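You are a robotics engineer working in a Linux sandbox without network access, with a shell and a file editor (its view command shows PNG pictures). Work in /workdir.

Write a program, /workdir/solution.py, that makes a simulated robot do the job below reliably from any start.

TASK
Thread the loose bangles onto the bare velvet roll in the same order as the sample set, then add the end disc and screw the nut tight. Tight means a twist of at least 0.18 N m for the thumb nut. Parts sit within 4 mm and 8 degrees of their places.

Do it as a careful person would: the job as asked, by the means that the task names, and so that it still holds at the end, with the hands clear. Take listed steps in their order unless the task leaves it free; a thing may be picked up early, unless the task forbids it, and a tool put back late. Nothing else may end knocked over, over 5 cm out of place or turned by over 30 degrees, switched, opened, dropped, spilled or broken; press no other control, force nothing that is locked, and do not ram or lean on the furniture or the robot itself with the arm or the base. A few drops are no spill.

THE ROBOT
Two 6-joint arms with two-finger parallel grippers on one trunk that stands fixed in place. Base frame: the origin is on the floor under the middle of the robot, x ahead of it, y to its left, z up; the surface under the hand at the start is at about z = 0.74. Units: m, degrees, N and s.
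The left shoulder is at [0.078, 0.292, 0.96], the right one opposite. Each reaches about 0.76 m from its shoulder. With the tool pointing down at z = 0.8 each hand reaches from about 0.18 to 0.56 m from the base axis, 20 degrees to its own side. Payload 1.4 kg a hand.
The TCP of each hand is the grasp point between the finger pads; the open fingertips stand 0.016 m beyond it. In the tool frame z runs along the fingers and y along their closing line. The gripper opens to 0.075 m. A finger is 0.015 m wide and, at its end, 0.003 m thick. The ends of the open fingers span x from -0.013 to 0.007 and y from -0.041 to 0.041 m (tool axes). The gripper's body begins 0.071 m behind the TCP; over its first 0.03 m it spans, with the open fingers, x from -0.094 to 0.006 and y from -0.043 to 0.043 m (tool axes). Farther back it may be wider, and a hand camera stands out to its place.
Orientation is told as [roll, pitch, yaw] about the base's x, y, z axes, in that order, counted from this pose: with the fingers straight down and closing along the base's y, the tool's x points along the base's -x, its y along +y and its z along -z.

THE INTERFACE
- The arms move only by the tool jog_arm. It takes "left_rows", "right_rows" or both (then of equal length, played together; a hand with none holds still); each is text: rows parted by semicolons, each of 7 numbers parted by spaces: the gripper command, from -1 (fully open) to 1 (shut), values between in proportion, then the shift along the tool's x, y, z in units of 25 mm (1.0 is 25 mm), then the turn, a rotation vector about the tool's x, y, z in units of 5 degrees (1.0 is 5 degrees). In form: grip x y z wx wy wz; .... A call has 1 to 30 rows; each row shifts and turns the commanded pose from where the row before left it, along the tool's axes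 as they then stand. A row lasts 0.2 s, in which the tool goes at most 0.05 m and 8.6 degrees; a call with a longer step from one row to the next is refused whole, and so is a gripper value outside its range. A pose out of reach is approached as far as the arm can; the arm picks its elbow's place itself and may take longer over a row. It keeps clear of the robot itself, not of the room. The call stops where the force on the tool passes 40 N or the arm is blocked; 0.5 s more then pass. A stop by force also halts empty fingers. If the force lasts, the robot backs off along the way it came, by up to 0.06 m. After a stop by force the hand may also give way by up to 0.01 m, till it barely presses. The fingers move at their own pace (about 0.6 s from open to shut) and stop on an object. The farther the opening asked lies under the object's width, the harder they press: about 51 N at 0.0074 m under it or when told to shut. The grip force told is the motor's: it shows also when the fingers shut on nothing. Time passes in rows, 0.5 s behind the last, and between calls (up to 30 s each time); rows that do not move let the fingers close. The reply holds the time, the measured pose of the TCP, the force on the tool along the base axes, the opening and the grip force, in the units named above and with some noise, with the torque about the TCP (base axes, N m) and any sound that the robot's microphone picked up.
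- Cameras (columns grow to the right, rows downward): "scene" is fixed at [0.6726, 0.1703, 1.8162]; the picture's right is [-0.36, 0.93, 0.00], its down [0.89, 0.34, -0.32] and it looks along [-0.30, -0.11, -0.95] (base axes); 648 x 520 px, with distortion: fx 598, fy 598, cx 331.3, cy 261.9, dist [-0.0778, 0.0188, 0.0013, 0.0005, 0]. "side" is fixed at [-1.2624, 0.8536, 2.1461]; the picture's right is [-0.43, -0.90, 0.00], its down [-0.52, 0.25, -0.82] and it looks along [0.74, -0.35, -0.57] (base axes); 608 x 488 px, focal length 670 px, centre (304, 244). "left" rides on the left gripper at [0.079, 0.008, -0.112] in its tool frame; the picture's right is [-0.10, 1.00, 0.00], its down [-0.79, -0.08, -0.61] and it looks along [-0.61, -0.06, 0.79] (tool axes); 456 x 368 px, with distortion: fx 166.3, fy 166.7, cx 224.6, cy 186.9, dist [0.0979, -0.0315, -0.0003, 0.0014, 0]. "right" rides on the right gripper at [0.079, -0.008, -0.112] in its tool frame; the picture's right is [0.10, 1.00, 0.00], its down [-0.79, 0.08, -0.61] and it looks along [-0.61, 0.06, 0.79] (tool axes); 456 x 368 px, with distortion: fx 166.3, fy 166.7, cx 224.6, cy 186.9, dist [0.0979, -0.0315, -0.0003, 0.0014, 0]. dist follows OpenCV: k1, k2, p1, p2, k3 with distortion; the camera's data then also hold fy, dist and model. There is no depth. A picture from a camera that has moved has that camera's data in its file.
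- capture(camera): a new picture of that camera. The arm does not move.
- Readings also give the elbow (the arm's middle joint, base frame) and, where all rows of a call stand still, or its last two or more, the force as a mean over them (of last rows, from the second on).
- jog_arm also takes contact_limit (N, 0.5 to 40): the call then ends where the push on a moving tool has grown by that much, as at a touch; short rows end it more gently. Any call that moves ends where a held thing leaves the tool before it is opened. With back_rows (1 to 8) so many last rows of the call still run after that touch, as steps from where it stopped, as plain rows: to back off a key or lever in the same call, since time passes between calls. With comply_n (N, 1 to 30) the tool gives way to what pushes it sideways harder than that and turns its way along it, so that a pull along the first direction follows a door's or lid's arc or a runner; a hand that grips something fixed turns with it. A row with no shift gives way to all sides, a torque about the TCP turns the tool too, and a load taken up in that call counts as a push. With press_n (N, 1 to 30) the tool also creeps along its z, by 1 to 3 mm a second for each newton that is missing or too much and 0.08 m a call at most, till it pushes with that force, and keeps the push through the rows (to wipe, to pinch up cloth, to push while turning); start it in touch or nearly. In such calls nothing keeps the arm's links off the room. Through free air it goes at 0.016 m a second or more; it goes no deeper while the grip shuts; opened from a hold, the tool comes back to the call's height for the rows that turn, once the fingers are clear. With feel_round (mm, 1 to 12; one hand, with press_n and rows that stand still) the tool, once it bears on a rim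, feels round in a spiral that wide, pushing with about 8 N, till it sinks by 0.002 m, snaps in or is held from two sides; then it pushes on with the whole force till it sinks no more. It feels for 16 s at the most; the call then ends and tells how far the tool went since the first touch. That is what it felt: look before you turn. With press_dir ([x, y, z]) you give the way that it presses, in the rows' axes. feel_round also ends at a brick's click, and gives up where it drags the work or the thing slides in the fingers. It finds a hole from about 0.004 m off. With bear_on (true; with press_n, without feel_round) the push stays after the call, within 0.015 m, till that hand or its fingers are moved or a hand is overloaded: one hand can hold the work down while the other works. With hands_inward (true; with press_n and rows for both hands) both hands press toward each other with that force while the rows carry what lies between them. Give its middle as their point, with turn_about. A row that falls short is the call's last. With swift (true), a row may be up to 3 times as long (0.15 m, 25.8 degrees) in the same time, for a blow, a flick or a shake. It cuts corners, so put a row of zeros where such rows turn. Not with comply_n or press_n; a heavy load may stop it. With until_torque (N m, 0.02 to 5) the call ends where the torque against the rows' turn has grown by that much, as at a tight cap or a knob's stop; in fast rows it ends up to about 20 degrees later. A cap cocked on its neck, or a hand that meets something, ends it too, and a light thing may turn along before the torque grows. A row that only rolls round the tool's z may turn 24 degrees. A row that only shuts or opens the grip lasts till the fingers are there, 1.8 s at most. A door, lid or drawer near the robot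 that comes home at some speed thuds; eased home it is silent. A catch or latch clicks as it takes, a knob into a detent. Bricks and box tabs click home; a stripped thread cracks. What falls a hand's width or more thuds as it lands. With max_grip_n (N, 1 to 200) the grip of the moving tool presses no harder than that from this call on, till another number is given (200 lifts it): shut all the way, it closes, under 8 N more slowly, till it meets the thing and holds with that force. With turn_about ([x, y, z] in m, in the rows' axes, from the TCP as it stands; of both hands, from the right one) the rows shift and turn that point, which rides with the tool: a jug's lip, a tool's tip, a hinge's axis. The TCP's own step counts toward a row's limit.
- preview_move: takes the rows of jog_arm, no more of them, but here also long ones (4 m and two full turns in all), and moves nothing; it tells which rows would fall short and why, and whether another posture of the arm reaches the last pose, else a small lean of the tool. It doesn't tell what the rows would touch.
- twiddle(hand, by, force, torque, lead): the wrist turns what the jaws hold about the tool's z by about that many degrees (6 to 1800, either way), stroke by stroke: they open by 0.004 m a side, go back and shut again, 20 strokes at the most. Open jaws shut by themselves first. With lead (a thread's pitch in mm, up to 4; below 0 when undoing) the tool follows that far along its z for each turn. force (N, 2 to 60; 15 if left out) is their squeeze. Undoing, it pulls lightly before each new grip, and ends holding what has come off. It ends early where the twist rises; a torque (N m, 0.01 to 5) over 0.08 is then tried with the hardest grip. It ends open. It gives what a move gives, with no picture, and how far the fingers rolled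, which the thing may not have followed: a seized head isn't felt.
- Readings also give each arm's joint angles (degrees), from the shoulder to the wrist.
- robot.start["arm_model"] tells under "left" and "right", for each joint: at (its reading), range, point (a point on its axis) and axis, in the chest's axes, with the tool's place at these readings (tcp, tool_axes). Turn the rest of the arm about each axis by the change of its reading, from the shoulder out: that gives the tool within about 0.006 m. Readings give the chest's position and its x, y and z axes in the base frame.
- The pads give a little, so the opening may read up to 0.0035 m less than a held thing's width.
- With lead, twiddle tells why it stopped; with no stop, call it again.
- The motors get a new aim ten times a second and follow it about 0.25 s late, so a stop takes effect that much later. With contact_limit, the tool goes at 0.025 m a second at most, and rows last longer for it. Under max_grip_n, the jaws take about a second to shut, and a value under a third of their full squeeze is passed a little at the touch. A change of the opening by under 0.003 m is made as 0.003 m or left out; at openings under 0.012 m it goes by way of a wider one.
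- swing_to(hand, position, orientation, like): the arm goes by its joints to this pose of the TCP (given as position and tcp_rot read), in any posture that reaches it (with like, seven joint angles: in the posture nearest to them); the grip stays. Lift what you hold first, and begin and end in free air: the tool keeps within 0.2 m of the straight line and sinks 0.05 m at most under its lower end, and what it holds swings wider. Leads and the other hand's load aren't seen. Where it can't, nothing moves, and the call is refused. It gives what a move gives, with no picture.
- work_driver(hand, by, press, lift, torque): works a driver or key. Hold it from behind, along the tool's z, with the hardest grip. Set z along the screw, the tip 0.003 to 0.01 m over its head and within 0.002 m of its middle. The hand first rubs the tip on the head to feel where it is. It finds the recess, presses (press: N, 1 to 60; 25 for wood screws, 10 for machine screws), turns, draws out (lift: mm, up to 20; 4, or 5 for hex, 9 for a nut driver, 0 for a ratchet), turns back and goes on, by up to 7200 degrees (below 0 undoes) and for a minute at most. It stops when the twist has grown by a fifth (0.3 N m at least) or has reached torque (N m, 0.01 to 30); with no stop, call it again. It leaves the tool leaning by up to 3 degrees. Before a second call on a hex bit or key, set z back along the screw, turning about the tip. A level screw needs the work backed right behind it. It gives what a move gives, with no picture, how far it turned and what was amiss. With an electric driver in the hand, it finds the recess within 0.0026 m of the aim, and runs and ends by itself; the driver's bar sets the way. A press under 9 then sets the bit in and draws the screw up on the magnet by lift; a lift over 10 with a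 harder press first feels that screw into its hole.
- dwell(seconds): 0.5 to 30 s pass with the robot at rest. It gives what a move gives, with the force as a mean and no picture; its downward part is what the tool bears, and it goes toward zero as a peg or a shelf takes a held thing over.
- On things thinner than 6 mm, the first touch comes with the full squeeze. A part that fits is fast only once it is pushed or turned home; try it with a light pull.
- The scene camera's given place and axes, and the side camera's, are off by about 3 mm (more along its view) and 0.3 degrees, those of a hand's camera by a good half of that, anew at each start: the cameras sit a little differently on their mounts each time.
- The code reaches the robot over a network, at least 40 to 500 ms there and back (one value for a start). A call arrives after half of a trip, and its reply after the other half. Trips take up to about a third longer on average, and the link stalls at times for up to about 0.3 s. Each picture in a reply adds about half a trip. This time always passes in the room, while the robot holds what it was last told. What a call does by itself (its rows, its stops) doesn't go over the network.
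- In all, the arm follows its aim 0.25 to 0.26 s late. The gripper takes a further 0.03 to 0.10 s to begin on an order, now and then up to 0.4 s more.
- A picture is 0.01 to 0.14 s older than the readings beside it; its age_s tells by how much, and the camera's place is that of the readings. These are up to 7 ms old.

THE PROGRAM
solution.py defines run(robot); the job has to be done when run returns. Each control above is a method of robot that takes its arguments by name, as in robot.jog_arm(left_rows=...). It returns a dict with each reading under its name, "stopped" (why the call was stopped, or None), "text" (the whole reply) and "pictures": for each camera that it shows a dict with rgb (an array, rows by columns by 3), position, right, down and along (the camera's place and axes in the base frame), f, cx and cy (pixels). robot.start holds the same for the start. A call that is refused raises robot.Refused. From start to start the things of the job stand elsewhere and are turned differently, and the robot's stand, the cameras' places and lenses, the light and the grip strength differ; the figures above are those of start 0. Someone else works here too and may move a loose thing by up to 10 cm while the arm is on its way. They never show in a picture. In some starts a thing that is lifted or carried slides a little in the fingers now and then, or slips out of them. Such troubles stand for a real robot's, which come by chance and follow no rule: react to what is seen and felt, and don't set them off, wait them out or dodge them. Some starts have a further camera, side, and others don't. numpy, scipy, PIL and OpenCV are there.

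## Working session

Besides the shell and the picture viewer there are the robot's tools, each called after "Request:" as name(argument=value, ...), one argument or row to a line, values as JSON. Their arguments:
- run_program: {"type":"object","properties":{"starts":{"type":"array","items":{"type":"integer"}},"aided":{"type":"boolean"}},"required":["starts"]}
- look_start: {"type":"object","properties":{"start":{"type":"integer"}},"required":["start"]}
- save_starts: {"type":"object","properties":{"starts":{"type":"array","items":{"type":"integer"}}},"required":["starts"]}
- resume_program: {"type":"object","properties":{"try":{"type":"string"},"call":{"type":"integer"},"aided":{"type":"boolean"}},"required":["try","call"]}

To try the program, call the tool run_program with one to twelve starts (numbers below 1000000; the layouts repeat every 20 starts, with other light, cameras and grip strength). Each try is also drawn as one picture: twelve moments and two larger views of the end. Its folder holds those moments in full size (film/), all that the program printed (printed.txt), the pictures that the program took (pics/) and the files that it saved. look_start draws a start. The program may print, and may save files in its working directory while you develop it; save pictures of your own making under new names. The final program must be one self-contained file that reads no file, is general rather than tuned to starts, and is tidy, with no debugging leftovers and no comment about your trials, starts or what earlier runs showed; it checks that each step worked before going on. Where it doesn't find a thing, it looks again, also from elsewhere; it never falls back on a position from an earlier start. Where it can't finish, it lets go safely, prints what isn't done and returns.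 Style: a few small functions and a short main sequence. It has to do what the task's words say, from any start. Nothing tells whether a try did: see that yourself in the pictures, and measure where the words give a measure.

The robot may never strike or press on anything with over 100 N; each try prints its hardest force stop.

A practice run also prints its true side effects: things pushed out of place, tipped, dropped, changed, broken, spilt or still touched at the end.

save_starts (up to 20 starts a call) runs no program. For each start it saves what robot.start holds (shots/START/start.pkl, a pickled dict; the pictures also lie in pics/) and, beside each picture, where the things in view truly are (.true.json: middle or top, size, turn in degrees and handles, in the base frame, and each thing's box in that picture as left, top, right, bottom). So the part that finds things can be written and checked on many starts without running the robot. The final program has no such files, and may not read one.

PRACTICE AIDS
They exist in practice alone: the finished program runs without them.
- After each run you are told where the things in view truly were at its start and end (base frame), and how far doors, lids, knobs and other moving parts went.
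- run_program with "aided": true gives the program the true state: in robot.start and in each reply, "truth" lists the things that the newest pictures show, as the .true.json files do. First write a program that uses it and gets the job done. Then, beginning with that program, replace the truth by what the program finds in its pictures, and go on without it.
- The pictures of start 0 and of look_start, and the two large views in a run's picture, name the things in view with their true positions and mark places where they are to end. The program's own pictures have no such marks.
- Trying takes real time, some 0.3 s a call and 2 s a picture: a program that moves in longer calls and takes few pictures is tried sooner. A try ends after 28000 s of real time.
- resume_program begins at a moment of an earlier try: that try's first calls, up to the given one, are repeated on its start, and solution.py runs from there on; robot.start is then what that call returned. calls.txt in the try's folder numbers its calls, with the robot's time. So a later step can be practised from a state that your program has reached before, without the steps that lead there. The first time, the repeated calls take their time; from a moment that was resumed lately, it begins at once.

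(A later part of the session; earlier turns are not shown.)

```bash
cd /workdir; cat src/20_shapes.py; cat dev/mm.py; grep -n -A400 '===== gold' runs/032_start801/out.txt | tail -48 | cut -c1-210
```

```text
# ---------------------------------------------------------------- shapes of the parts

BOARD = 0.751  # height of the board that the work stands on
PLATFORM = np.array([0.16, 0.44, 0.852])  # upper front corner of the robot's platform
BASE_TOP, ROLL_TOP, STUD_TOP = 0.016, 0.161, 0.180  # above the roll's foot
NUT_SET, NUT_HOME = 0.189, 0.182  # the nut's middle when just set on the stud, and when screwed down
HEIGHT = dict(gold=0.010, pearl=0.010, green=0.010, blue=0.012, teal=0.012, ruby=0.024, disc=0.010, nut=0.020)
BANGLES = list(HEIGHT)[:6]


@functools.cache
def circle(count):
    return apply(turn(UP, (np.arange(count) + 0.5) * 360 / count), X)


def frame(axis):
    x = unit(np.cross(Y, axis))
    return np.column_stack([x, np.cross(axis, x), axis])


class Shape:
    """A turned solid, given by the corners (radius, height; mm) of its section, counter-clockwise."""

    def __init__(self, *corners):
        self.corner = np.array(corners) / 1000
        self.edge = np.roll(self.corner, -1, axis=0) - self.corner
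        self.normal = unit(self.edge[:, ::-1] * [1, -1])
        self.section = np.zeros((2400, 600), np.uint8)  # 0.1 mm cells, from 30 mm below the origin
        cv2.fillPoly(self.section, [np.int32((self.corner + [0, 0.03]) * 1e4)], 1)
        self.section = cv2.erode(self.section, np.ones((7, 7)))
        self.squeeze = np.eye(3)

    def squeezed(self, way, share):
        """This solid narrowed to a share of its width along a direction in the room."""
        shape = copy.copy(self)
        shape.squeeze = np.eye(3) + (share - 1) * np.outer(way, way)
        return shape

    def hides(self, points, eye):
        """Which points have this solid between them and the eye, all in the solid's frame."""
        way, (wide, high) = unit(eye - points), self.corner.max(0)
        level = np.hypot(way[:, 0], way[:, 1]) + 1e-6
        nearest = -(points * way)[:, :2].sum(1) / level ** 2
        enter = np.maximum(nearest - wide / level, 0.001)
        leave = np.minimum(nearest + wide / level, (high - points[:, 2]) / np.maximum(way[:, 2], 1e-6))
        ray = points[:, None] + np.linspace(enter, np.maximum(enter, leave), 40, axis=1)[..., None] * way[:, None]
        r, z = np.int32(np.hypot(ray[..., 0], ray[..., 1]) * 1e4), np.int32((ray[..., 2] + 0.03) * 1e4)
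        return self.section[z.clip(0, 2399), r.clip(0, 599)].any(1)

    def facing(self, around, eye):
        """For each face and direction round the axis: does it face the eye?"""
        return self.normal[:, :1] * (around @ eye) + self.normal[:, 1:] * eye[2] > (self.normal * self.corner).sum(1)[:, None]

    def outline(self, eye):
        """Points, tangents (with the solid on their left) and weights of the edges seen from the eye."""
        parts = []
        for i, ((r, z), (dr, dz), (nr, nz)) in enumerate(zip(self.corner, self.edge, self.normal)):
            if r > 0:
                around = circle(int(16 + 900 * r))
                before, after = 1 * self.facing(around, eye)[[i - 1, i]]
                crease = 0.4 * (self.normal[i - 1] @ self.normal[i] < 0.7)
                parts.append((around * r + z * UP, np.cross(UP, around) * (2 * after - 1)[:, None],
                              np.array([0, 1, crease])[before + after]))
            graze = (nr * r + nz * (z - eye[2])) / (nr * np.hypot(*eye[:2]) + 1e-12)
            if r + dr > 0 and abs(graze) < 1:
                count = int(1 + abs(dz) / (0.0015 + 0.1 * r))
                t = ((np.arange(count) + 0.5) / count)[:, None]
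                for side in (1, -1):
                    way = turn(UP, heading(eye) + side * np.degrees(np.arccos(graze))) @ X
                    parts.append((way * (r + dr * t) + UP * (z + dz * t), side * (way * dr + UP * dz) + 0 * t, np.ones(count)))
        points, tangents, weights = (np.concatenate(part) for part in zip(*parts))
        seen = (weights > 0) & ~self.hides(points, eye)
        return points[seen], unit(tangents[seen]), weights[seen]

    def surface(self, eye):
        """Points on the faces seen from the eye."""
        around, middle = circle(32), self.corner + self.edge / 2
        points = middle[:, :1, None] * around + middle[:, 1:, None] * UP
        sight = unit(eye - points)
        square = self.normal[:, :1] * (sight * around).sum(-1) + self.normal[:, 1:] * sight[..., 2]
        points = points[(square * np.linalg.norm(self.edge, axis=1)[:, None] > 0.002) & (middle[:, :1] > 0)]
        return points[~self.hides(points, eye)]


def tube(inner, outer, height):
    return Shape((inner, -height / 2), (outer, -height / 2), (outer, height / 2), (inner, height / 2))


NUT = [(13.5, -9.65), (13.5, 2.9), (12.1, 4.8), (8.7, 7.7), (0, 9.65)]
SHAPES = dict(gold=tube(26.9, 30.6, 8.5), pearl=tube(26.9, 30.5, 8), green=tube(26.8, 30.1, 8.6), blue=tube(27, 30.5, 10.5),
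              teal=tube(27, 30.5, 10.5), ruby=tube(26.5, 29.8, 22), disc=tube(4.5, 28.7, 8.5), nut=Shape((0, -9.65), *NUT))


def poised(kind):
    """The height over the roll's foot at which a part is centred: a bangle round the bevel, the others just over the stud."""
    return ROLL_TOP + HEIGHT[kind] / 2 - 0.0045 if kind in BANGLES else STUD_TOP + HEIGHT[kind] / 2 + 0.004


def stack_top(parts):
    """Where these bangles end on a roll, above its foot."""
    return 0.021 + sum(HEIGHT[kind] for kind in parts if kind in BANGLES)


@functools.cache
def stand(*parts):
    """A roll on its base with these parts on it."""
    top = 1000 * stack_top(parts)
    corners = [(0, 0), (55, 0), (54.7, 16)] + ([(30.4, 16), (30.4, top)] if top > 25 else [(25.8, 16)])
    if top < 145 or "disc" not in parts:
        corners += [(25.8, top)] * (top > 25) + [(25.8, 150)] * (top < 149) + [(17, 161)]
    corners += [(29, 162.5), (29, 171)] * ("disc" in parts)
    if "nut" in parts:
        return Shape(*corners, *((r, z + 1000 * NUT_HOME) for r, z in NUT))
    return Shape(*corners, (3.6, corners[-1][1]), (3.6, 179), (0, 179))


FINGER_SHAPE = Shape((0, -2), (9, -2), (24, 60), (0, 60))  # wraps a finger, from its tip up
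FULL = ("gold",) * 13 + ("disc", "nut")  # any finished set has this outline
"""mm.py half k RUN:idx,idx RUN:idx ... [-n]: crops from several runs"""
from off import *
s=int(sys.argv[1]); k=float(sys.argv[2]); ims=[]
for a in sys.argv[3:]:
    if a[0]=='-': continue
    run,idx=a.split(':'); run=glob.glob(f'/workdir/runs/{run.replace("_","_start")}')[0].split('/')[-1]; D,W,A=setup(run)
    for i in eval('['+idx+']'):
        e=D['log'][i]; v=vw(D,W,A,i); items=[]
        for corner,sq,c,ax in e['note'].get('items',[]):
            sh=Shape(*corner); sh.squeeze=sq; items.append((sh,c,ax,''))
        cx,cy=228,165
        if items: _,c,ax,_=max(items,key=lambda t:t[1][2]); cx,cy=v.pixel(c+(.1*ax if c[2]<.76 and len(items[0][0].corner)>7 else 0)).clip(s,[456-s,368-s]).astype(int)
        box=None if s>150 else (cx-s,cx+s,cy-s,cy+s)
        im=draw(v,items if '-n' not in sys.argv else [],k,box).copy(); cv2.putText(im,run[-3:]+':'+str(i),(4,16),0,.55,(255,255,0),2); ims.append(im)
mont(ims,max(1,1700//ims[0].shape[1]),'view/a.png')
172-[607|176|1360] track left teal [ 0.371 -0.055  0.757] tilt 0 teal q0.69 d (+0.3 -0.4 -0.3) tilt 1 T(+7.5 +0.8 -0.5) tilt 0 m1(+1.0 -0.1 +1.3)
173-[607|176|1360] grip miss (+0.4 -0.6 +1.3)
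174-[611|176|1364] LEFT left_rows stopped in row 1 (left hand): the held thing left the tool; the commanded pose is now the measured one
175-[613|177|1367] held teal q0.78 in(+1.4 -0.6 +9.2) L17.5/1 g58.3 T(+7.0 +1.2 +0.3) tilt 1
176-[616|177|1376] watch 19.513 -34.227 105.773 0.207
177-[622|179|1387]   low (+0.8 -5.0 +38.2) TRUE(+0.4 -5.8 +39.0) 1/0 own+1.0 q0.61/0.63/0.47 q0.77 in(+1.5 -0.6 +9.0) L17.6/1 g58.3 
178-[626|181|1393]   low (-0.1 +1.0 +11.3) TRUE(-0.6 +0.8 +12.0) 2/0 own-0.0 q0.74/0.51/0.60 q0.76 in(+1.6 -0.6 +8.9) L17.6/1 g58.3 m2(-0.6 -0.4 +1.4)
179-[629|183|1396]   low (-0.1 +0.2 +1.7) TRUE(+0.0 +0.0 +2.0) 3/0 own-0.1 q0.73/0.50/0.53 q0.75 in(+1.6 -0.6 +8.9) L17.5/0 g58.3 m1(-0.0 +0.1 +0.3)
180-[630|184|1396] sunk teal 0.0 TRUE(+0.0 +0.0 +163.0) 3/0 g58.3
181-[633|185|1400] check teal q0.67 gain +0.49 caught z136 tilt 1 q0.75 [(38, 0), (137, 0)]
182:[633|185|1400] ===== gold
183-[639|186|1421] inspect left gold [0.218 0.238 0.759] tilt 28 gold q0.67 d (-0.6 +0.2 +1.3) tilt 30 T(+6.3 +1.3 +3.1) tilt 0 
184-[639|186|1421] the gold part is out of reach; trying again
185-[691|202|1532] map disc(0.35,0.42) gold(0.22,0.24) nut(0.28,-0.01)
186-[697|203|1584] inspect left gold [0.218 0.239 0.755] tilt 0 ruby q0.60 d (-0.3 +0.1 -0.1) tilt 35 T(+5.7 +2.2 -1.1) tilt 0 
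187-[699|204|1591] inspect left gold [0.218 0.238 0.758] tilt 24 gold q0.68 d (-0.2 +0.1 +1.2) tilt 26 T(+6.3 +1.2 +2.3) tilt 0 
188-[704|205|1610] track left gold [0.218 0.238 0.758] tilt 24 gold q0.00 d (+0.0 +0.0 +0.0) tilt 24 T(+6.3 +1.2 +2.3) tilt 0 m1(+2.3 -0.3 -4.5)
189-[704|205|1610] the gold part is not where it was; trying again
190-[757|221|1719] map disc(0.35,0.42) gold(0.22,0.24) nut(0.29,-0.01) nut(0.47,-0.17) pearl(0.35,-0.00)
191-[763|222|1771] inspect left ruby [0.22  0.237 0.755] tilt 14 ruby q0.64 d (+0.5 -0.1 -1.6) tilt 15 T(-178.0 +173.3 -82.7) tilt 0 
192-[769|223|1797] inspect right pearl [ 0.352 -0.003  0.754] tilt 17 none T(-45.7 -66.4 -45.0) tilt 0 
193-[776|224|1827] inspect left nut [ 0.287 -0.005  0.762] tilt 0 nut q0.81 d (-0.4 -0.3 +0.9) tilt 0 T(+9.4 +1.7 +1.0) tilt 0 
194-[780|225|1842] inspect left pearl [ 0.352 -0.003  0.754] tilt 17 none T(-45.5 -66.3 -45.0) tilt 0 
195-[784|226|1856] inspect left pearl [ 0.352 -0.003  0.754] tilt 17 none T(-45.5 -66.3 -45.0) tilt 0 
196-[784|226|1856] no gold part is found within reach; trying again
197-[837|242|1970] map disc(0.35,0.42) gold(0.22,0.24) nut(0.29,-0.00)
198-[843|243|2023] inspect left gold [0.219 0.238 0.759] tilt 28 gold q0.71 d (-0.4 +0.1 +0.7) tilt 30 T(+6.7 +1.0 +2.9) tilt 0 
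199-[848|243|2043] TEXT left hand out of reach, approached as far as the arm can: row 6 (row 6: the arm would meet the robot's body; short by 0.004 m and 0.0 degrees)
200-[849|243|2044] the left arm stopped: it would meet the robot or leave its reach; trying again
201-[853|244|2048] inspect left gold [0.219 0.238 0.759] tilt 28 none T(+6.7 +1.0 +2.9) tilt 0 m1(+4.9 -1.2 +3.4)
202-[904|260|2156] map disc(0.35,0.42) gold(0.22,0.24) nut(0.29,-0.01)
203-[910|261|2208] inspect left ruby [0.221 0.238 0.757] tilt 0 ruby q0.70 d (-0.3 +0.1 +1.3) tilt 3 T(-177.4 +174.5 -80.6) tilt 0 
204-[910|261|2208] no gold part is found within reach; trying again
205-[963|277|2320] map disc(0.35,0.42) gold(0.22,0.24) nut(0.29,-0.01)
206-[969|278|2372] inspect left gold [0.219 0.238 0.759] tilt 29 gold q0.68 d (-0.6 +0.1 +1.7) tilt 31 T(+6.7 +1.4 +3.3) tilt 0 
207-[969|278|2372] the gold part is out of reach; trying again
208-[1021|294|2486] map disc(0.35,0.42) gold(0.22,0.24) nut(0.29,-0.00)
209-[1027|295|2538] inspect left gold [0.219 0.239 0.758] tilt 26 gold q0.64 d (-0.2 +0.0 +0.3) tilt 29 T(+6.7 +1.6 +1.8) tilt 0 
210-[1032|296|2556] track left gold [0.219 0.239 0.758] tilt 26 gold q0.00 d (+0.0 +0.0 +0.0) tilt 26 T(+6.7 +1.6 +1.8) tilt 0 m1(+1.6 -1.1 -1.3)
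211-[1032|296|2556] the gold part is not where it was; trying again
212-[1085|312|2665] map disc(0.35,0.42) gold(0.22,0.24) nut(0.29,-0.00)
213-[1091|313|2717] inspect left ruby [0.22  0.239 0.757] tilt 0 ruby q0.66 d (-0.2 +0.0 +1.2) tilt 2 T(-177.8 +175.0 -80.6) tilt 0 
214-[1091|313|2717] no gold part is found within reach; trying again
215-[1144|329|2830] map disc(0.35,0.42) gold(0.22,0.24) nut(0.29,-0.01)
216-[1150|330|2881] inspect left ruby [0.221 0.238 0.758] tilt 0 ruby q0.65 d (-0.4 +0.0 +1.6) tilt 2 T(-177.4 +173.7 -80.2) tilt 0 
217-[1150|330|2881] no gold part is found within reach; trying again
218-[1152|330|2889] Not finished: the gold part does not get onto the roll. On the roll: gold, teal, pearl, blue, green, ruby, green, blue, pearl, teal; the nut is not tight.
219-[1157|330|2903] cpu 587 wall 3857
```

```bash
cd /workdir; rm -f view/*.png; python3 dev/mm.py 55 3.7 032_801:185,202,203,221,242,260,277,294 -n; cp view/a.png view/b.png; python3 dev/mm.py 200 1.8 032_801:185,203 
```

```text
(no output)
```

View /workdir/view/b.png

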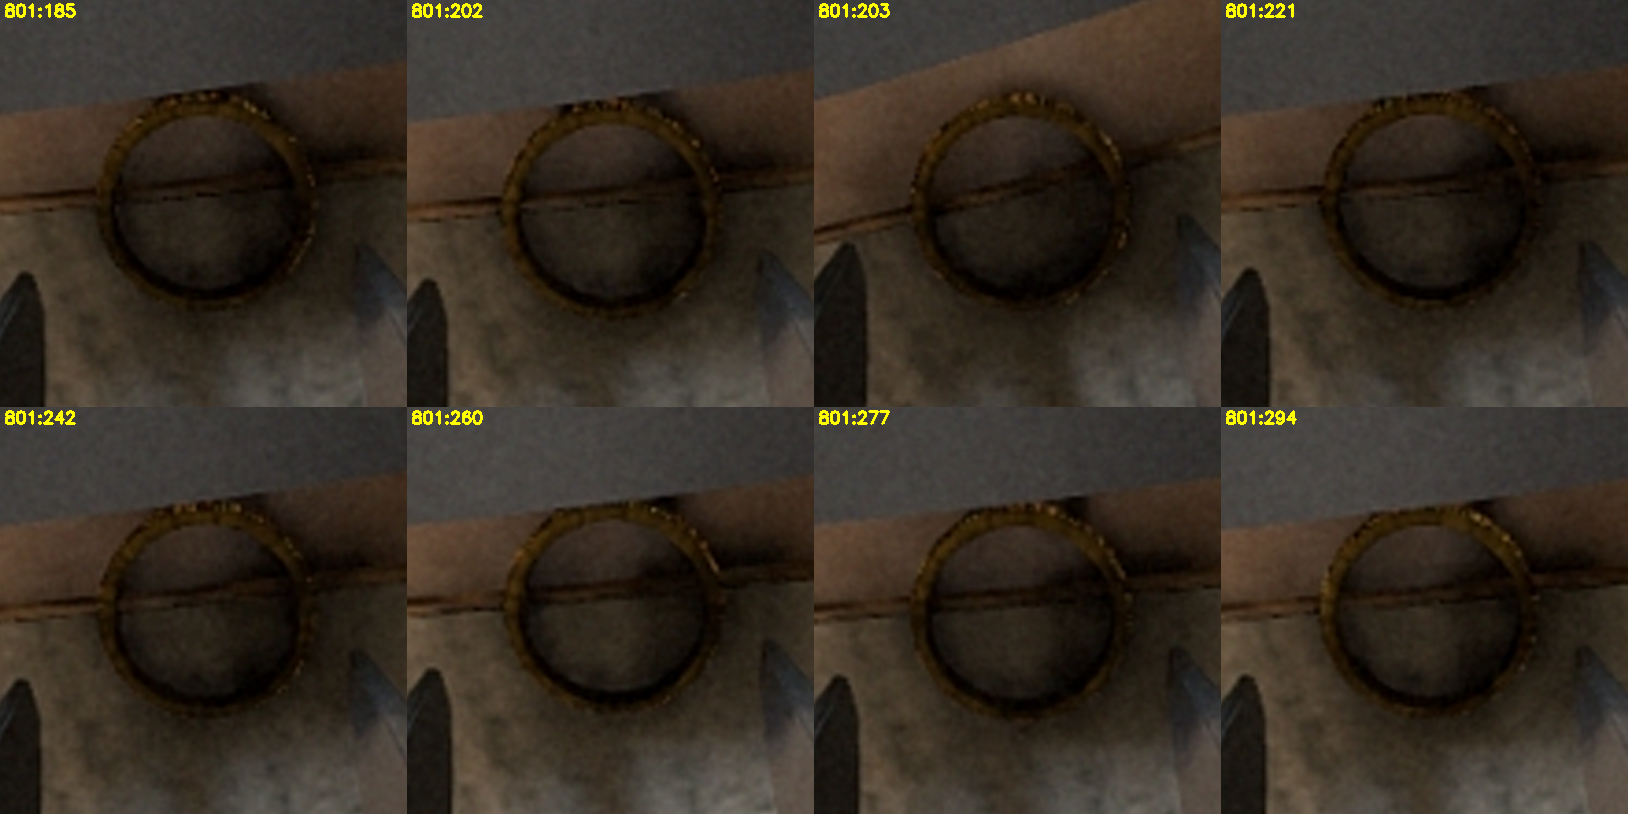

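View /workdir/view/a.png

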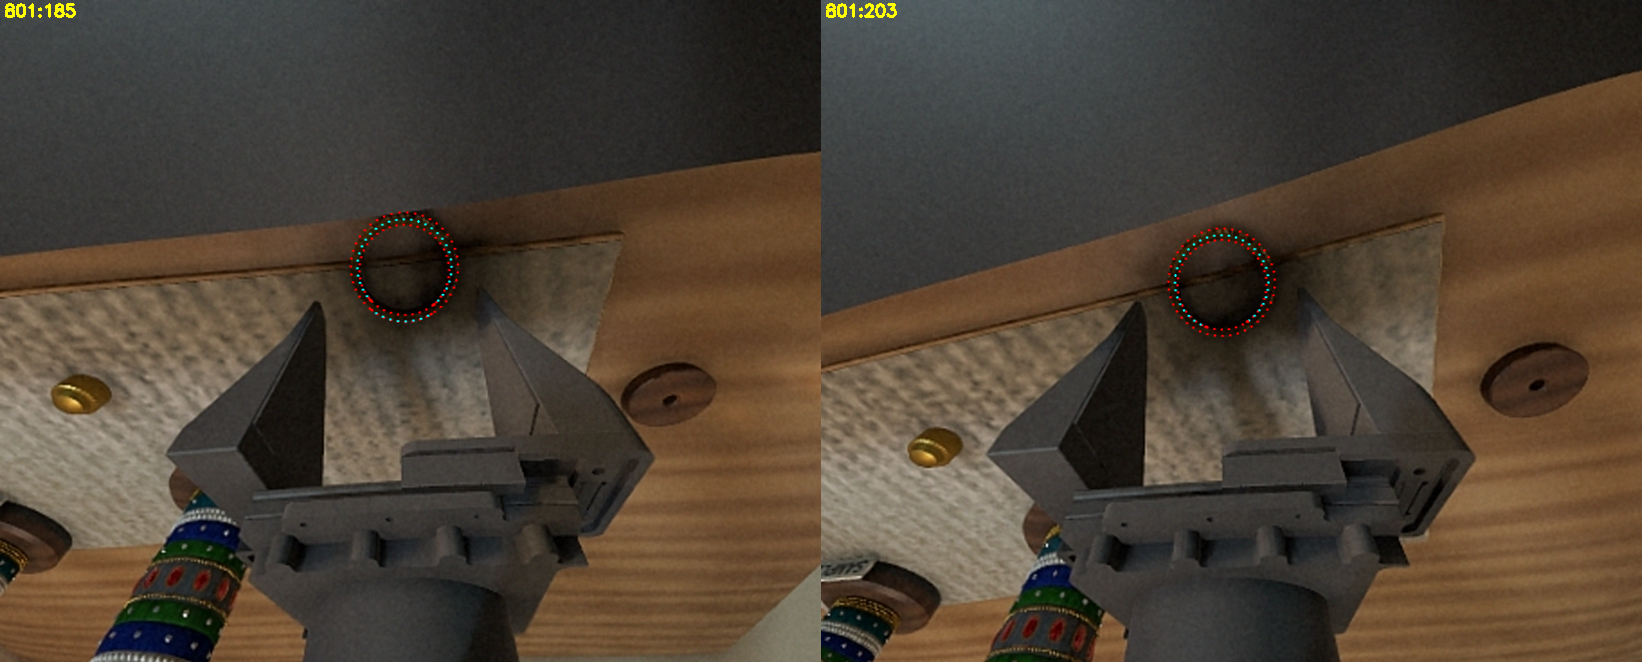

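```bash
cd /workdir; tail -38 runs/032_start806/out.txt | grep -v 'LEFT' | cut -c1-200
```

```text
[731|189|1913] inspect right blue [0.219 0.024 0.782] tilt 31 blue q0.61 d (-0.1 +0.8 -0.3) tilt 34 T(-10.4 +1.5 +1.0) tilt 90 
[736|189|1933] TEXT right hand out of reach, approached as far as the arm can: row 6 (row 6: the arm would meet the robot's body; short by 0.003 m and 0.0 degrees)
[737|189|1934] the right arm stopped: it would meet the robot or leave its reach; trying again
[746|190|1967] inspect left blue [ 0.204 -0.036  0.746] tilt 19 none T(-25.4 -58.9 -35.1) tilt 90 
[753|191|2000] inspect right blue [0.219 0.025 0.783] tilt 25 blue q0.37 d (+0.2 -0.5 -0.0) tilt 29 T(-10.2 +1.7 +1.9) tilt 90 
[759|192|2022] track right blue [0.219 0.025 0.783] tilt 25 blue q0.27 d (+0.1 +1.1 -0.6) tilt 28 T(-10.2 +1.7 +1.9) tilt 90 m1(-0.9 -1.1 +1.4)
[759|192|2022] the blue part is not where it was; trying again
[766|193|2039] inspect right blue [0.219 0.025 0.783] tilt 25 none T(-10.1 +1.7 +1.9) tilt 90 
[773|194|2071] inspect left blue [ 0.204 -0.036  0.746] tilt 19 none T(-25.4 -59.0 -35.1) tilt 90 
[779|195|2100] inspect right pearl [ 0.375 -0.383  0.748] tilt 8 pearl q0.58 d (-1.2 +0.6 +0.5) tilt 9 T(-11.1 +3.2 -3.0) tilt 11 
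[829|211|2218] map blue(0.21,-0.03) blue(0.22,0.02) disc(0.43,0.28) gold(0.23,0.19) nut(0.23,-0.02) pearl(0.38,-0.39) teal(0.36,0.37)
[836|212|2274] inspect right blue [0.221 0.022 0.782] tilt 0 none T(-7.7 -1.1 +1.0) tilt 90 
[840|213|2292] inspect right blue [ 0.207 -0.028  0.747] tilt 27 none T(-22.4 -50.8 -33.8) tilt 90 
[844|214|2307] inspect right blue [ 0.207 -0.028  0.747] tilt 27 none T(-22.4 -50.8 -33.8) tilt 90 
[849|215|2325] inspect right blue [0.22  0.024 0.782] tilt 22 none T(-9.3 +0.6 +1.3) tilt 90 
[853|216|2340] inspect right blue [ 0.207 -0.028  0.747] tilt 27 none T(-22.3 -50.7 -31.9) tilt 90 
[857|217|2354] inspect right blue [0.22  0.024 0.782] tilt 22 none T(-9.2 +0.8 +1.3) tilt 90 
[861|218|2370] inspect right nut [ 0.237 -0.015  0.748] tilt 0 nut q0.74 d (+7.1 +6.1 -29.6) tilt 0 T(-3.5 -0.2 -12.7) tilt 0 
[866|219|2390] inspect right nut [0.217 0.179 0.773] tilt 0 none T(-23.1 +193.8 +11.9) tilt 0 
[870|220|2405] inspect right nut [0.217 0.179 0.773] tilt 0 none T(-23.0 +193.8 +12.0) tilt 0 
[870|220|2405] no blue part is found within reach; trying again
[879|221|2441] inspect left nut [0.217 0.178 0.773] tilt 0 none T(-23.3 +193.4 +11.7) tilt 0 
[886|222|2470] inspect right blue [0.223 0.017 0.778] tilt 11 none T(-5.7 -6.5 -3.0) tilt 90 
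[890|223|2485] inspect right blue [0.219 0.024 0.781] tilt 30 blue q0.62 d (-0.0 +0.7 -0.4) tilt 34 T(-10.1 +1.5 +0.4) tilt 90 
[895|223|2504] TEXT right hand out of reach, approached as far as the arm can: row 2 (row 2: the arm would meet the robot's body; short by 0.004 m and 0.0 degrees)
[896|223|2505] the right arm stopped: it would meet the robot or leave its reach; trying again
[900|224|2509] inspect right blue [0.219 0.024 0.781] tilt 30 none T(-10.1 +1.5 +0.4) tilt 90 
[905|225|2527] inspect right blue [0.219 0.025 0.782] tilt 30 none T(-10.0 +1.6 +0.6) tilt 90 
[956|241|2650] map blue(0.22,0.02) disc(0.43,0.28) gold(0.23,0.19) nut(0.23,-0.02) pearl(0.38,-0.39) teal(0.36,0.37)
[963|242|2708] inspect right blue [0.22  0.024 0.778] tilt 18 none T(-9.3 +1.0 -3.4) tilt 90 
[967|243|2723] inspect right blue [0.218 0.022 0.787] tilt 26 blue q0.36 d (-0.6 -0.3 +2.5) tilt 35 T(-11.5 -1.0 +5.7) tilt 90 
[972|244|2739] track right blue [0.218 0.022 0.787] tilt 26 blue q0.25 d (+1.6 +0.5 -1.2) tilt 32 T(-11.5 -1.0 +5.7) tilt 90 m1(-0.4 +0.3 -1.1)
[972|244|2739] the blue part is not where it was; trying again
[978|245|2753] inspect right blue [0.221 0.018 0.785] tilt 21 blue q0.67 d (+1.4 -1.9 -2.8) tilt 25 T(-7.6 -5.0 +3.5) tilt 90 
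[984|246|2778] track right blue [0.221 0.018 0.785] tilt 21 blue q0.26 d (+1.6 +0.6 -1.5) tilt 21 T(-7.6 -5.0 +3.5) tilt 90 m1(-0.0 -0.7 -0.6)
[984|246|2778] the blue part is not where it was; trying again
[986|246|2781] Not finished: the blue part does not get onto the roll. On the roll: gold, teal, pearl, blue, green, ruby, green; the nut is not tight.
[991|246|2800] cpu 445 wall 3689
```

```bash
cd /workdir; grep -A400 '===== nut' runs/032_start805/out.txt | grep -v 'LEFT' | head -50| cut -c1-220
```

```text
[853|246|1741] ===== nut
[860|247|1763] inspect right nut [0.24  0.018 0.749] tilt 0 nut q0.60 d (+5.3 +5.5 -23.5) tilt 0 T(+8.8 +0.8 -12.5) tilt 0 
[865|248|1779] track right nut [0.24  0.018 0.749] tilt 0 nut q0.31 d (-0.7 +6.0 +0.0) tilt 0 T(+8.8 +0.8 -12.5) tilt 0 m1(+2.2 -2.3 -0.8)
[865|248|1779] the nut part is not where it was; trying again
[874|249|1807] inspect left nut [0.24  0.018 0.749] tilt 0 none T(+8.7 +0.7 -12.4) tilt 0 
[881|250|1835] inspect right nut [ 0.209 -0.006  0.745] tilt 0 none T(-21.7 -23.0 -16.2) tilt 0 
[888|251|1863] inspect left nut [ 0.209 -0.006  0.745] tilt 0 none T(-22.1 -22.7 -16.2) tilt 0 
[892|252|1878] inspect left nut [0.238 0.012 0.757] tilt 0 nut q0.67 d (-1.4 +4.3 +5.3) tilt 0 T(+6.9 -4.8 -4.2) tilt 0 
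[900|253|1909] track right nut [0.238 0.012 0.757] tilt 0 nut q0.63 d (+3.2 +0.4 -5.1) tilt 0 T(+6.9 -4.8 -4.2) tilt 0 m1(+0.4 +0.9 +0.7)
[902|254|1911] track right nut [0.238 0.013 0.757] tilt 0 nut q0.54 d (+5.9 -0.7 -7.1) tilt 0 T(+7.2 -4.1 -3.7) tilt 0 m1(-0.2 -0.0 -1.9)
[905|255|1915] track right nut [0.24  0.013 0.757] tilt 0 nut q0.54 d (+5.8 -0.6 -8.9) tilt 0 T(+8.5 -4.1 -3.6) tilt 0 m2(+0.7 +1.5 +1.0)
[905|255|1915] grip miss (-1.8 +1.3 +1.7)
[909|256|1919] held nut q0.52 in(-9.8 +2.2 +22.0) L-3.7/1 g26.8 T(+11.4 -11.8 +16.0) tilt 0
[909|256|1919] set down nut right [0.313 0.066 0.761] -3.75
[922|257|1948] inspect right nut [0.309 0.062 0.762] tilt 0 nut q0.39 d (-0.7 -1.8 +2.7) tilt 0 T(+6.3 +3.0 +1.3) tilt 0 m3(+0.4 +0.8 +0.3)
[925|258|1955] track right nut [0.309 0.062 0.762] tilt 0 nut q0.36 d (+0.3 -2.0 +2.4) tilt 0 T(+6.3 +3.0 +1.3) tilt 0 m1(+1.4 +0.0 +1.0)
[927|259|1957] track right nut [0.31  0.062 0.763] tilt 0 nut q0.50 d (-0.7 -0.0 +5.8) tilt 0 T(+6.7 +2.7 +1.7) tilt 0 m1(-0.3 +0.1 +2.6)
[929|260|1959] track right nut [0.309 0.06  0.768] tilt 0 nut q0.52 d (-0.3 +1.0 +0.9) tilt 0 T(+5.8 +1.3 +7.2) tilt 0 m1(+0.2 +0.7 -0.8)
[929|260|1959] grip miss (-0.2 +0.2 -1.8)
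[933|261|1963] held nut q0.47 in(+1.9 +0.2 +7.7) L16.9/-0 g27.4 T(+6.3 +0.7 +8.1) tilt 1
[937|262|1972]   low (-1.5 +5.8 +72.8) TRUE(-5.4 +6.0 +64.0) 1/0 own-1.5 q0.61/0.61/0.00 q0.51 in(+2.4 +0.2 +6.9) L16.9/-0 g27.2 
[940|263|1976]   low (-0.8 -0.2 +40.0) TRUE(-3.5 -1.0 +30.0) 1/0 own-0.8 q0.49/0.49/0.00 q0.55 in(+2.9 +0.2 +5.7) L16.8/-0 g27.2 m2(+0.1 -0.1 -2.3)
[947|264|1989]   low (+2.8 +0.3 +38.4) TRUE(+0.0 +0.0 +28.0) 0/0 own+2.8 q0.47/0.47/0.00 q0.53 in(+2.7 +0.3 +5.5) L16.9/-0 g26.8 m6(+2.5 -0.1 +4.2)
[954|265|2002]   low (+0.8 +0.1 +40.6) TRUE(+0.0 +0.0 +28.0) 0/0 own+0.8 q0.48/0.48/0.00 q0.51 in(+3.7 +0.1 +2.7) L16.8/-0 g26.8 m6(+3.0 +0.2 +5.2)
[961|266|2016]   low (-0.3 +0.3 +41.7) TRUE(+0.0 +0.0 +28.0) 0/0 own-0.3 q0.47/0.47/0.00 q0.51 in(+4.5 +0.3 +1.0) L16.7/0 g26.8 m6(+1.4 +0.3 +7.5)
[968|267|2029]   low (-1.3 +0.4 +42.6) TRUE(+0.0 +0.0 +28.0) 0/0 own-1.3 q0.49/0.49/0.00 q0.51 in(+5.0 +0.2 -0.2) L16.7/0 g26.8 m6(+0.7 +0.3 +9.1)
[975|268|2042]   low (-2.6 +0.2 +43.8) TRUE(+0.0 +0.0 +28.0) 0/0 own-2.6 q0.48/0.48/0.00 q0.49 in(+5.8 +0.3 -1.8) L16.7/0 g26.8 m6(-0.4 +0.4 +9.9)
[982|269|2055]   low (-3.2 +0.1 +44.4) TRUE(+0.0 +0.0 +28.0) 0/0 own-3.2 q0.48/0.48/0.00 q0.45 in(+6.3 +0.2 -2.8) L16.7/0 g26.8 m6(-1.8 +0.3 +10.8)
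[989|270|2068]   low (-2.3 +0.4 +43.0) TRUE(-0.6 -0.8 +28.0) 0/0 own-2.3 q0.50/0.50/0.00 q0.53 in(+5.9 +0.6 -1.6) L16.9/-0 g26.8 m6(-2.0 +0.1 +11.4)
[996|271|2082]   low (-2.8 +0.3 +43.5) TRUE(+0.8 -0.6 +28.0) 0/0 own-2.8 q0.53/0.53/0.00 q0.51 in(+6.3 +0.5 -2.4) L16.9/-0 g26.8 m6(-1.5 +0.4 +10.2)
[1002|271|2095] the nut part cannot be centred over the roll; trying again
[1003|271|2096] set down nut right [0.313 0.066 0.761] 16.84
[1006|271|2105] STOPPED stopped in row 15 (right hand): the arm was blocked (hand on something outside); the commanded pose  [0.368, 0.1689, 0.919] [-0.8, -46.2, 63.3] [0.0, -0.9, 1.4] ['free_hands', 'set_down', 'visit',
[1006|271|2105] set down nut right [0.313 0.066 0.761] 16.84
[1010|271|2114] STOPPED stopped in row 15 (right hand): the force on the tool passed its limit at 46 N (the readings are fro [0.3053, 0.0612, 0.9337] [-0.5, -19.8, 63.2] [0.3, -0.3, 0.6] ['free_hands', 'set_down', 'visit
[1013|271|2121] RENEW right [-4. -5.  1.] [-1.4  0.8 -0.1] 0.8 s None
[1015|272|2124] stand right roll q0.23 (-4.7 -90.7 +3.0) [0.33, 0.099, 0.841]
[1015|272|2124] the roll does not show; trying again
[1019|273|2127] stand right roll q0.23 (-7.1 -89.1 +4.1) [0.33, 0.099, 0.841]
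[1019|273|2127] the roll does not show; trying again
[1023|274|2130] stand right roll q0.21 (-6.8 -88.9 +4.4) [0.33, 0.099, 0.841]
[1023|274|2130] the roll does not show; trying again
[1029|275|2141] inspect right nut [ 0.21  -0.005  0.745] tilt 0 none T(-120.2 -104.4 -195.4) tilt 0 m6(-2.0 +0.1 +10.1)
[1080|291|2242] map nut(0.26,0.07) nut(0.41,0.09) nut(0.46,0.16) nut(0.50,0.15) pearl(0.22,0.07) pearl(0.30,0.19) pearl(0.33,0.10) pearl(0.39,0.16) pearl(0.40,0.01) pearl(0.51,0.15)
[1084|292|2280] inspect left nut [0.412 0.087 0.779] tilt 0 none T(+74.2 +0.7 -165.5) tilt 4 
[1088|293|2297] inspect left nut [0.456 0.155 0.758] tilt 0 none T(+127.1 +56.4 -181.7) tilt 0 
[1092|294|2314] inspect left nut [0.498 0.146 0.759] tilt 0 none T(+169.1 +46.6 -181.5) tilt 0 
[1097|295|2337] inspect left nut [0.256 0.07  0.758] tilt 0 none T(-73.4 -28.8 -181.7) tilt 0 
[1101|296|2354] inspect left nut [0.412 0.087 0.778] tilt 0 none T(+83.2 -12.3 -161.6) tilt 0 
[1108|297|2388] inspect right nut [0.456 0.155 0.758] tilt 0 none T(+127.0 +56.4 -181.7) tilt 0 
```

```bash
cd /workdir; rm -f view/*.png; python3 dev/mm.py 45 4.5 032_805:246,247,251,252,254,255,256,259,260,262,264,270; grep -A16 '===== blue' runs/032_start806/out.txt | tail -17 | grep -v LEFT | cut -c1-200
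```

```text
[508|137|1187] ===== blue
[514|138|1209] inspect right blue [0.212 0.052 0.759] tilt 0 none T(-21.0 +27.8 -21.7) tilt 90 
[518|139|1223] inspect right blue [0.302 0.064 0.755] tilt 0 none T(+69.0 +39.7 -26.0) tilt 90 
[522|140|1237] inspect right blue [0.212 0.052 0.759] tilt 0 none T(-21.1 +27.9 -20.6) tilt 91 
[573|156|1359] map blue(0.23,0.03) disc(0.43,0.28) gold(0.23,0.19) nut(0.23,-0.02) pearl(0.38,-0.39) teal(0.36,0.37)
[580|157|1417] inspect right blue [0.226 0.029 0.779] tilt 16 none T(-7.4 +5.2 -2.3) tilt 90 
[587|158|1448] inspect left blue [0.226 0.029 0.779] tilt 16 none T(-7.4 +5.2 -2.3) tilt 90 
[594|159|1478] inspect right blue [0.227 0.018 0.782] tilt 23 blue q0.65 d (-0.7 +1.0 +2.8) tilt 25 T(-5.7 -5.9 +0.6) tilt 90 
[603|160|1516] track left blue [0.227 0.018 0.782] tilt 23 blue q0.37 d (-1.7 +1.8 +2.9) tilt 29 T(-5.7 -5.9 +0.6) tilt 90 m1(+2.3 -2.1 -0.6)
[605|161|1519] track left blue [0.226 0.019 0.783] tilt 28 blue q0.40 d (+0.3 +0.5 +0.5) tilt 30 T(-6.8 -4.7 +2.4) tilt 90 m1(+1.9 -1.3 -0.8)
[607|162|1522] track left blue [0.227 0.02  0.784] tilt 30 blue q0.38 d (+0.3 +0.1 +0.6) tilt 28 T(-6.5 -4.3 +2.7) tilt 90 m1(+1.1 +0.9 -1.4)
[607|162|1522] grip miss (+1.0 -0.6 -1.7)
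[612|163|1528] held blue q0.30 in(+0.1 +0.5 +9.8) L37.8/-3 g58.6 T(-2.1 +0.4 +36.0) tilt 90
[612|163|1528] the blue part is not in the fingers; trying again
[612|163|1528] set down blue left [0.301 0.062 0.757] 15.917
[630|164|1585] inspect right blue [0.301 0.062 0.755] tilt 0 none T(+71.9 +39.4 -26.0) tilt 90 m3(+0.1 +0.5 -0.1)
[634|165|1600] inspect right blue [0.301 0.062 0.755] tilt 0 none T(+71.9 +39.4 -26.0) tilt 90 
```

View /workdir/view/a.png

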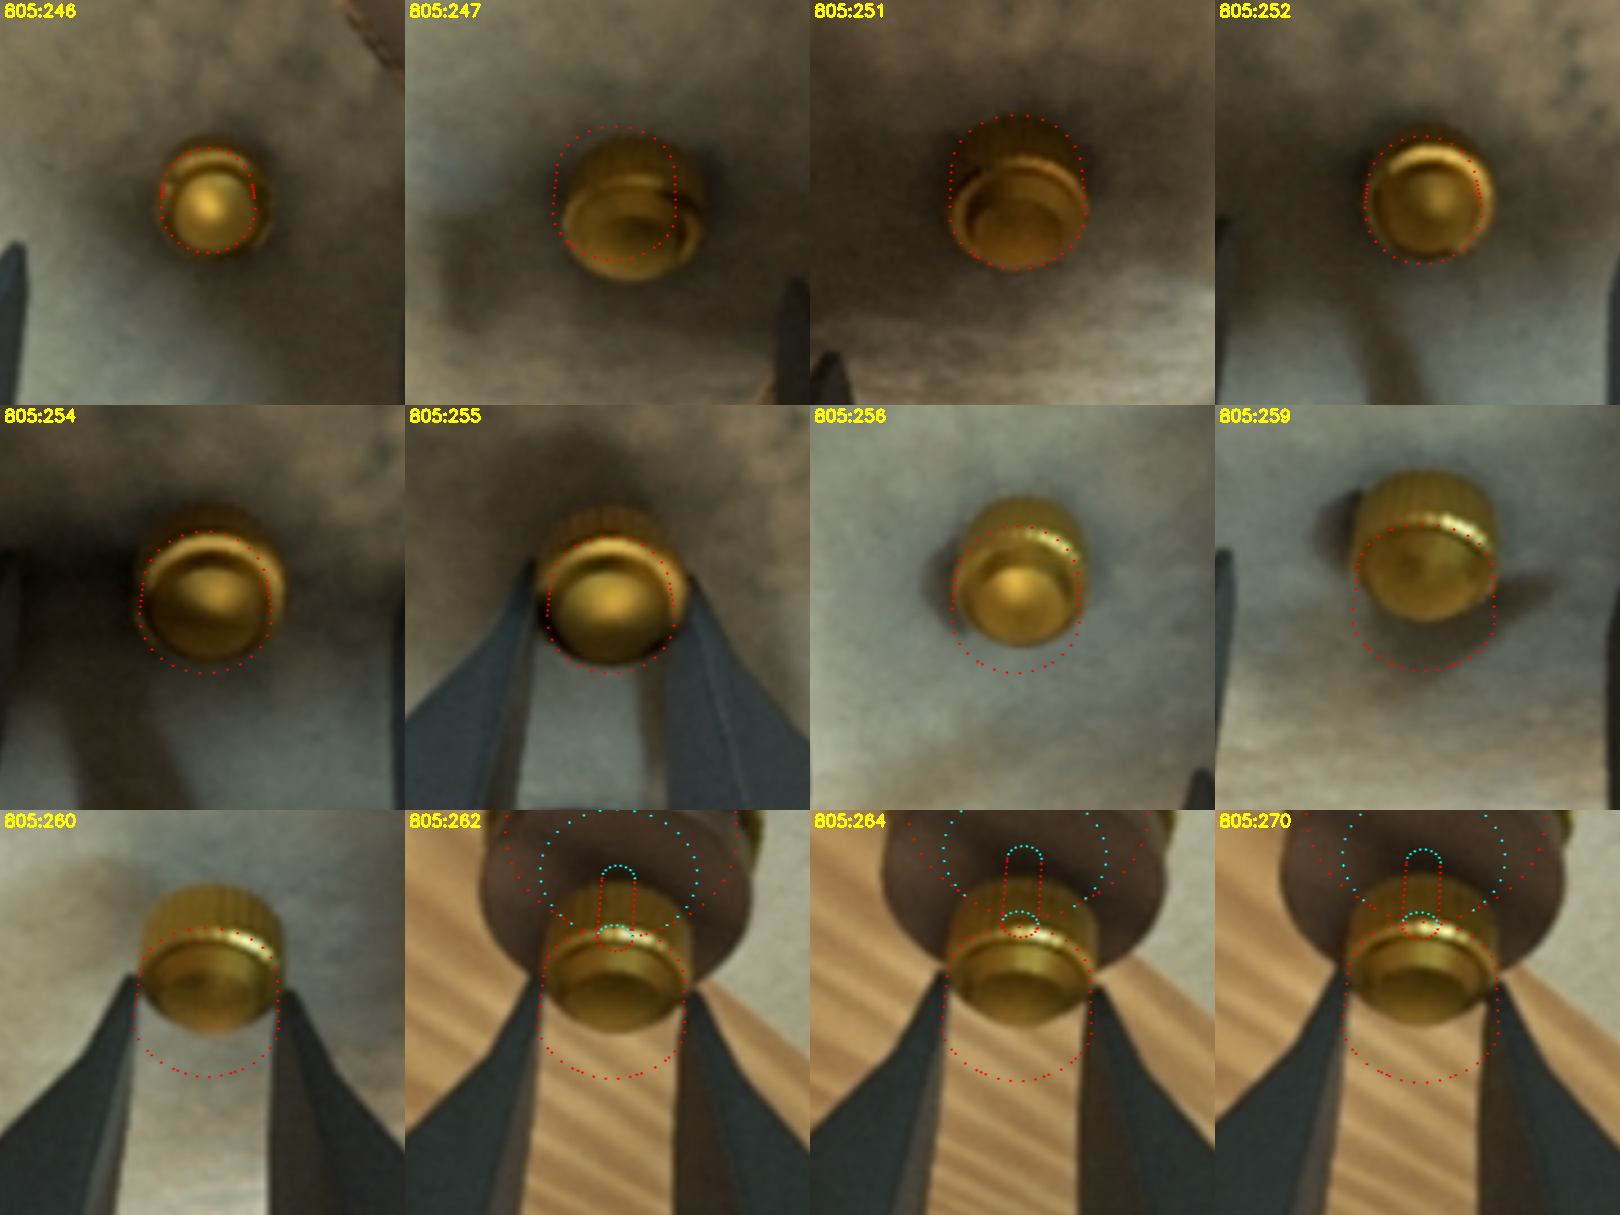

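```bash
cd /workdir; rm -f view/*.png; grep -A14 '===== blue' runs/032_start806/out.txt | head -15 | cut -c1-200; python3 dev/mm.py 75 2.7 032_806:67,68,69,70,71,137,156,158
```

```text
[241|67|578] ===== blue
[247|68|599] inspect right blue [0.212 0.052 0.759] tilt 0 blue q0.77 d (+0.1 -0.6 +1.1) tilt 2 T(-7.4 -0.0 +2.4) tilt 0 
[250|69|606] track right blue [0.212 0.052 0.759] tilt 0 blue q0.75 d (+0.3 -0.1 +0.2) tilt 2 T(-7.4 -0.0 +2.4) tilt 0 m1(+2.6 -0.6 +0.2)
[252|70|609] track right blue [0.212 0.052 0.759] tilt 0 blue q0.77 d (+0.4 +0.1 +0.2) tilt 2 T(-7.1 -0.1 +2.5) tilt 0 m1(+1.1 -0.4 +0.8)
[259|71|625] track right blue [0.212 0.052 0.76 ] tilt 0 blue q0.17 d (-2.7 +0.3 +2.6) tilt 6 T(-6.8 -0.1 +2.6) tilt 0 m6(+0.5 +1.1 +2.9)
[259|71|625] grip miss (-0.7 +1.0 +2.8)
[264|72|631] held blue q0.27 in(+8.7 +0.6 +11.5) L-2.4/3 g57.7 T(-27.0 +15.4 +12.5) tilt 89
[264|72|631] the blue part is not in the fingers; trying again
[265|72|633] set down blue right [0.302 0.064 0.759] -4.0
[278|73|666] inspect right blue [0.302 0.064 0.755] tilt 0 none T(+69.0 +39.7 -26.0) tilt 90 m3(-1.1 -0.6 -1.7)
[284|74|696] inspect left blue [0.302 0.064 0.755] tilt 0 none T(+69.0 +39.7 -26.0) tilt 90 
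[289|75|715] inspect left blue [ 0.195 -0.079  0.759] tilt 0 blue q0.77 d (-0.1 +1.7 +0.3) tilt 3 T(-10.0 +0.0 +1.8) tilt 0 
[292|76|723] track left blue [ 0.195 -0.079  0.759] tilt 0 blue q0.75 d (-0.4 +0.6 +0.9) tilt 2 T(-10.0 +0.0 +1.8) tilt 0 m1(-2.9 -2.1 -7.0)
[294|77|726] track left blue [ 0.195 -0.079  0.759] tilt 0 blue q0.75 d (+0.1 +0.2 +0.5) tilt 1 T(-10.2 +0.4 +2.2) tilt 0 m1(+2.1 -1.9 +1.1)
[297|78|732] track left blue [ 0.195 -0.078  0.759] tilt 0 blue q0.74 d (+0.0 -0.0 +0.8) tilt 1 T(-10.1 +0.5 +2.5) tilt 0 m2(+1.6 +0.7 +1.0)
```

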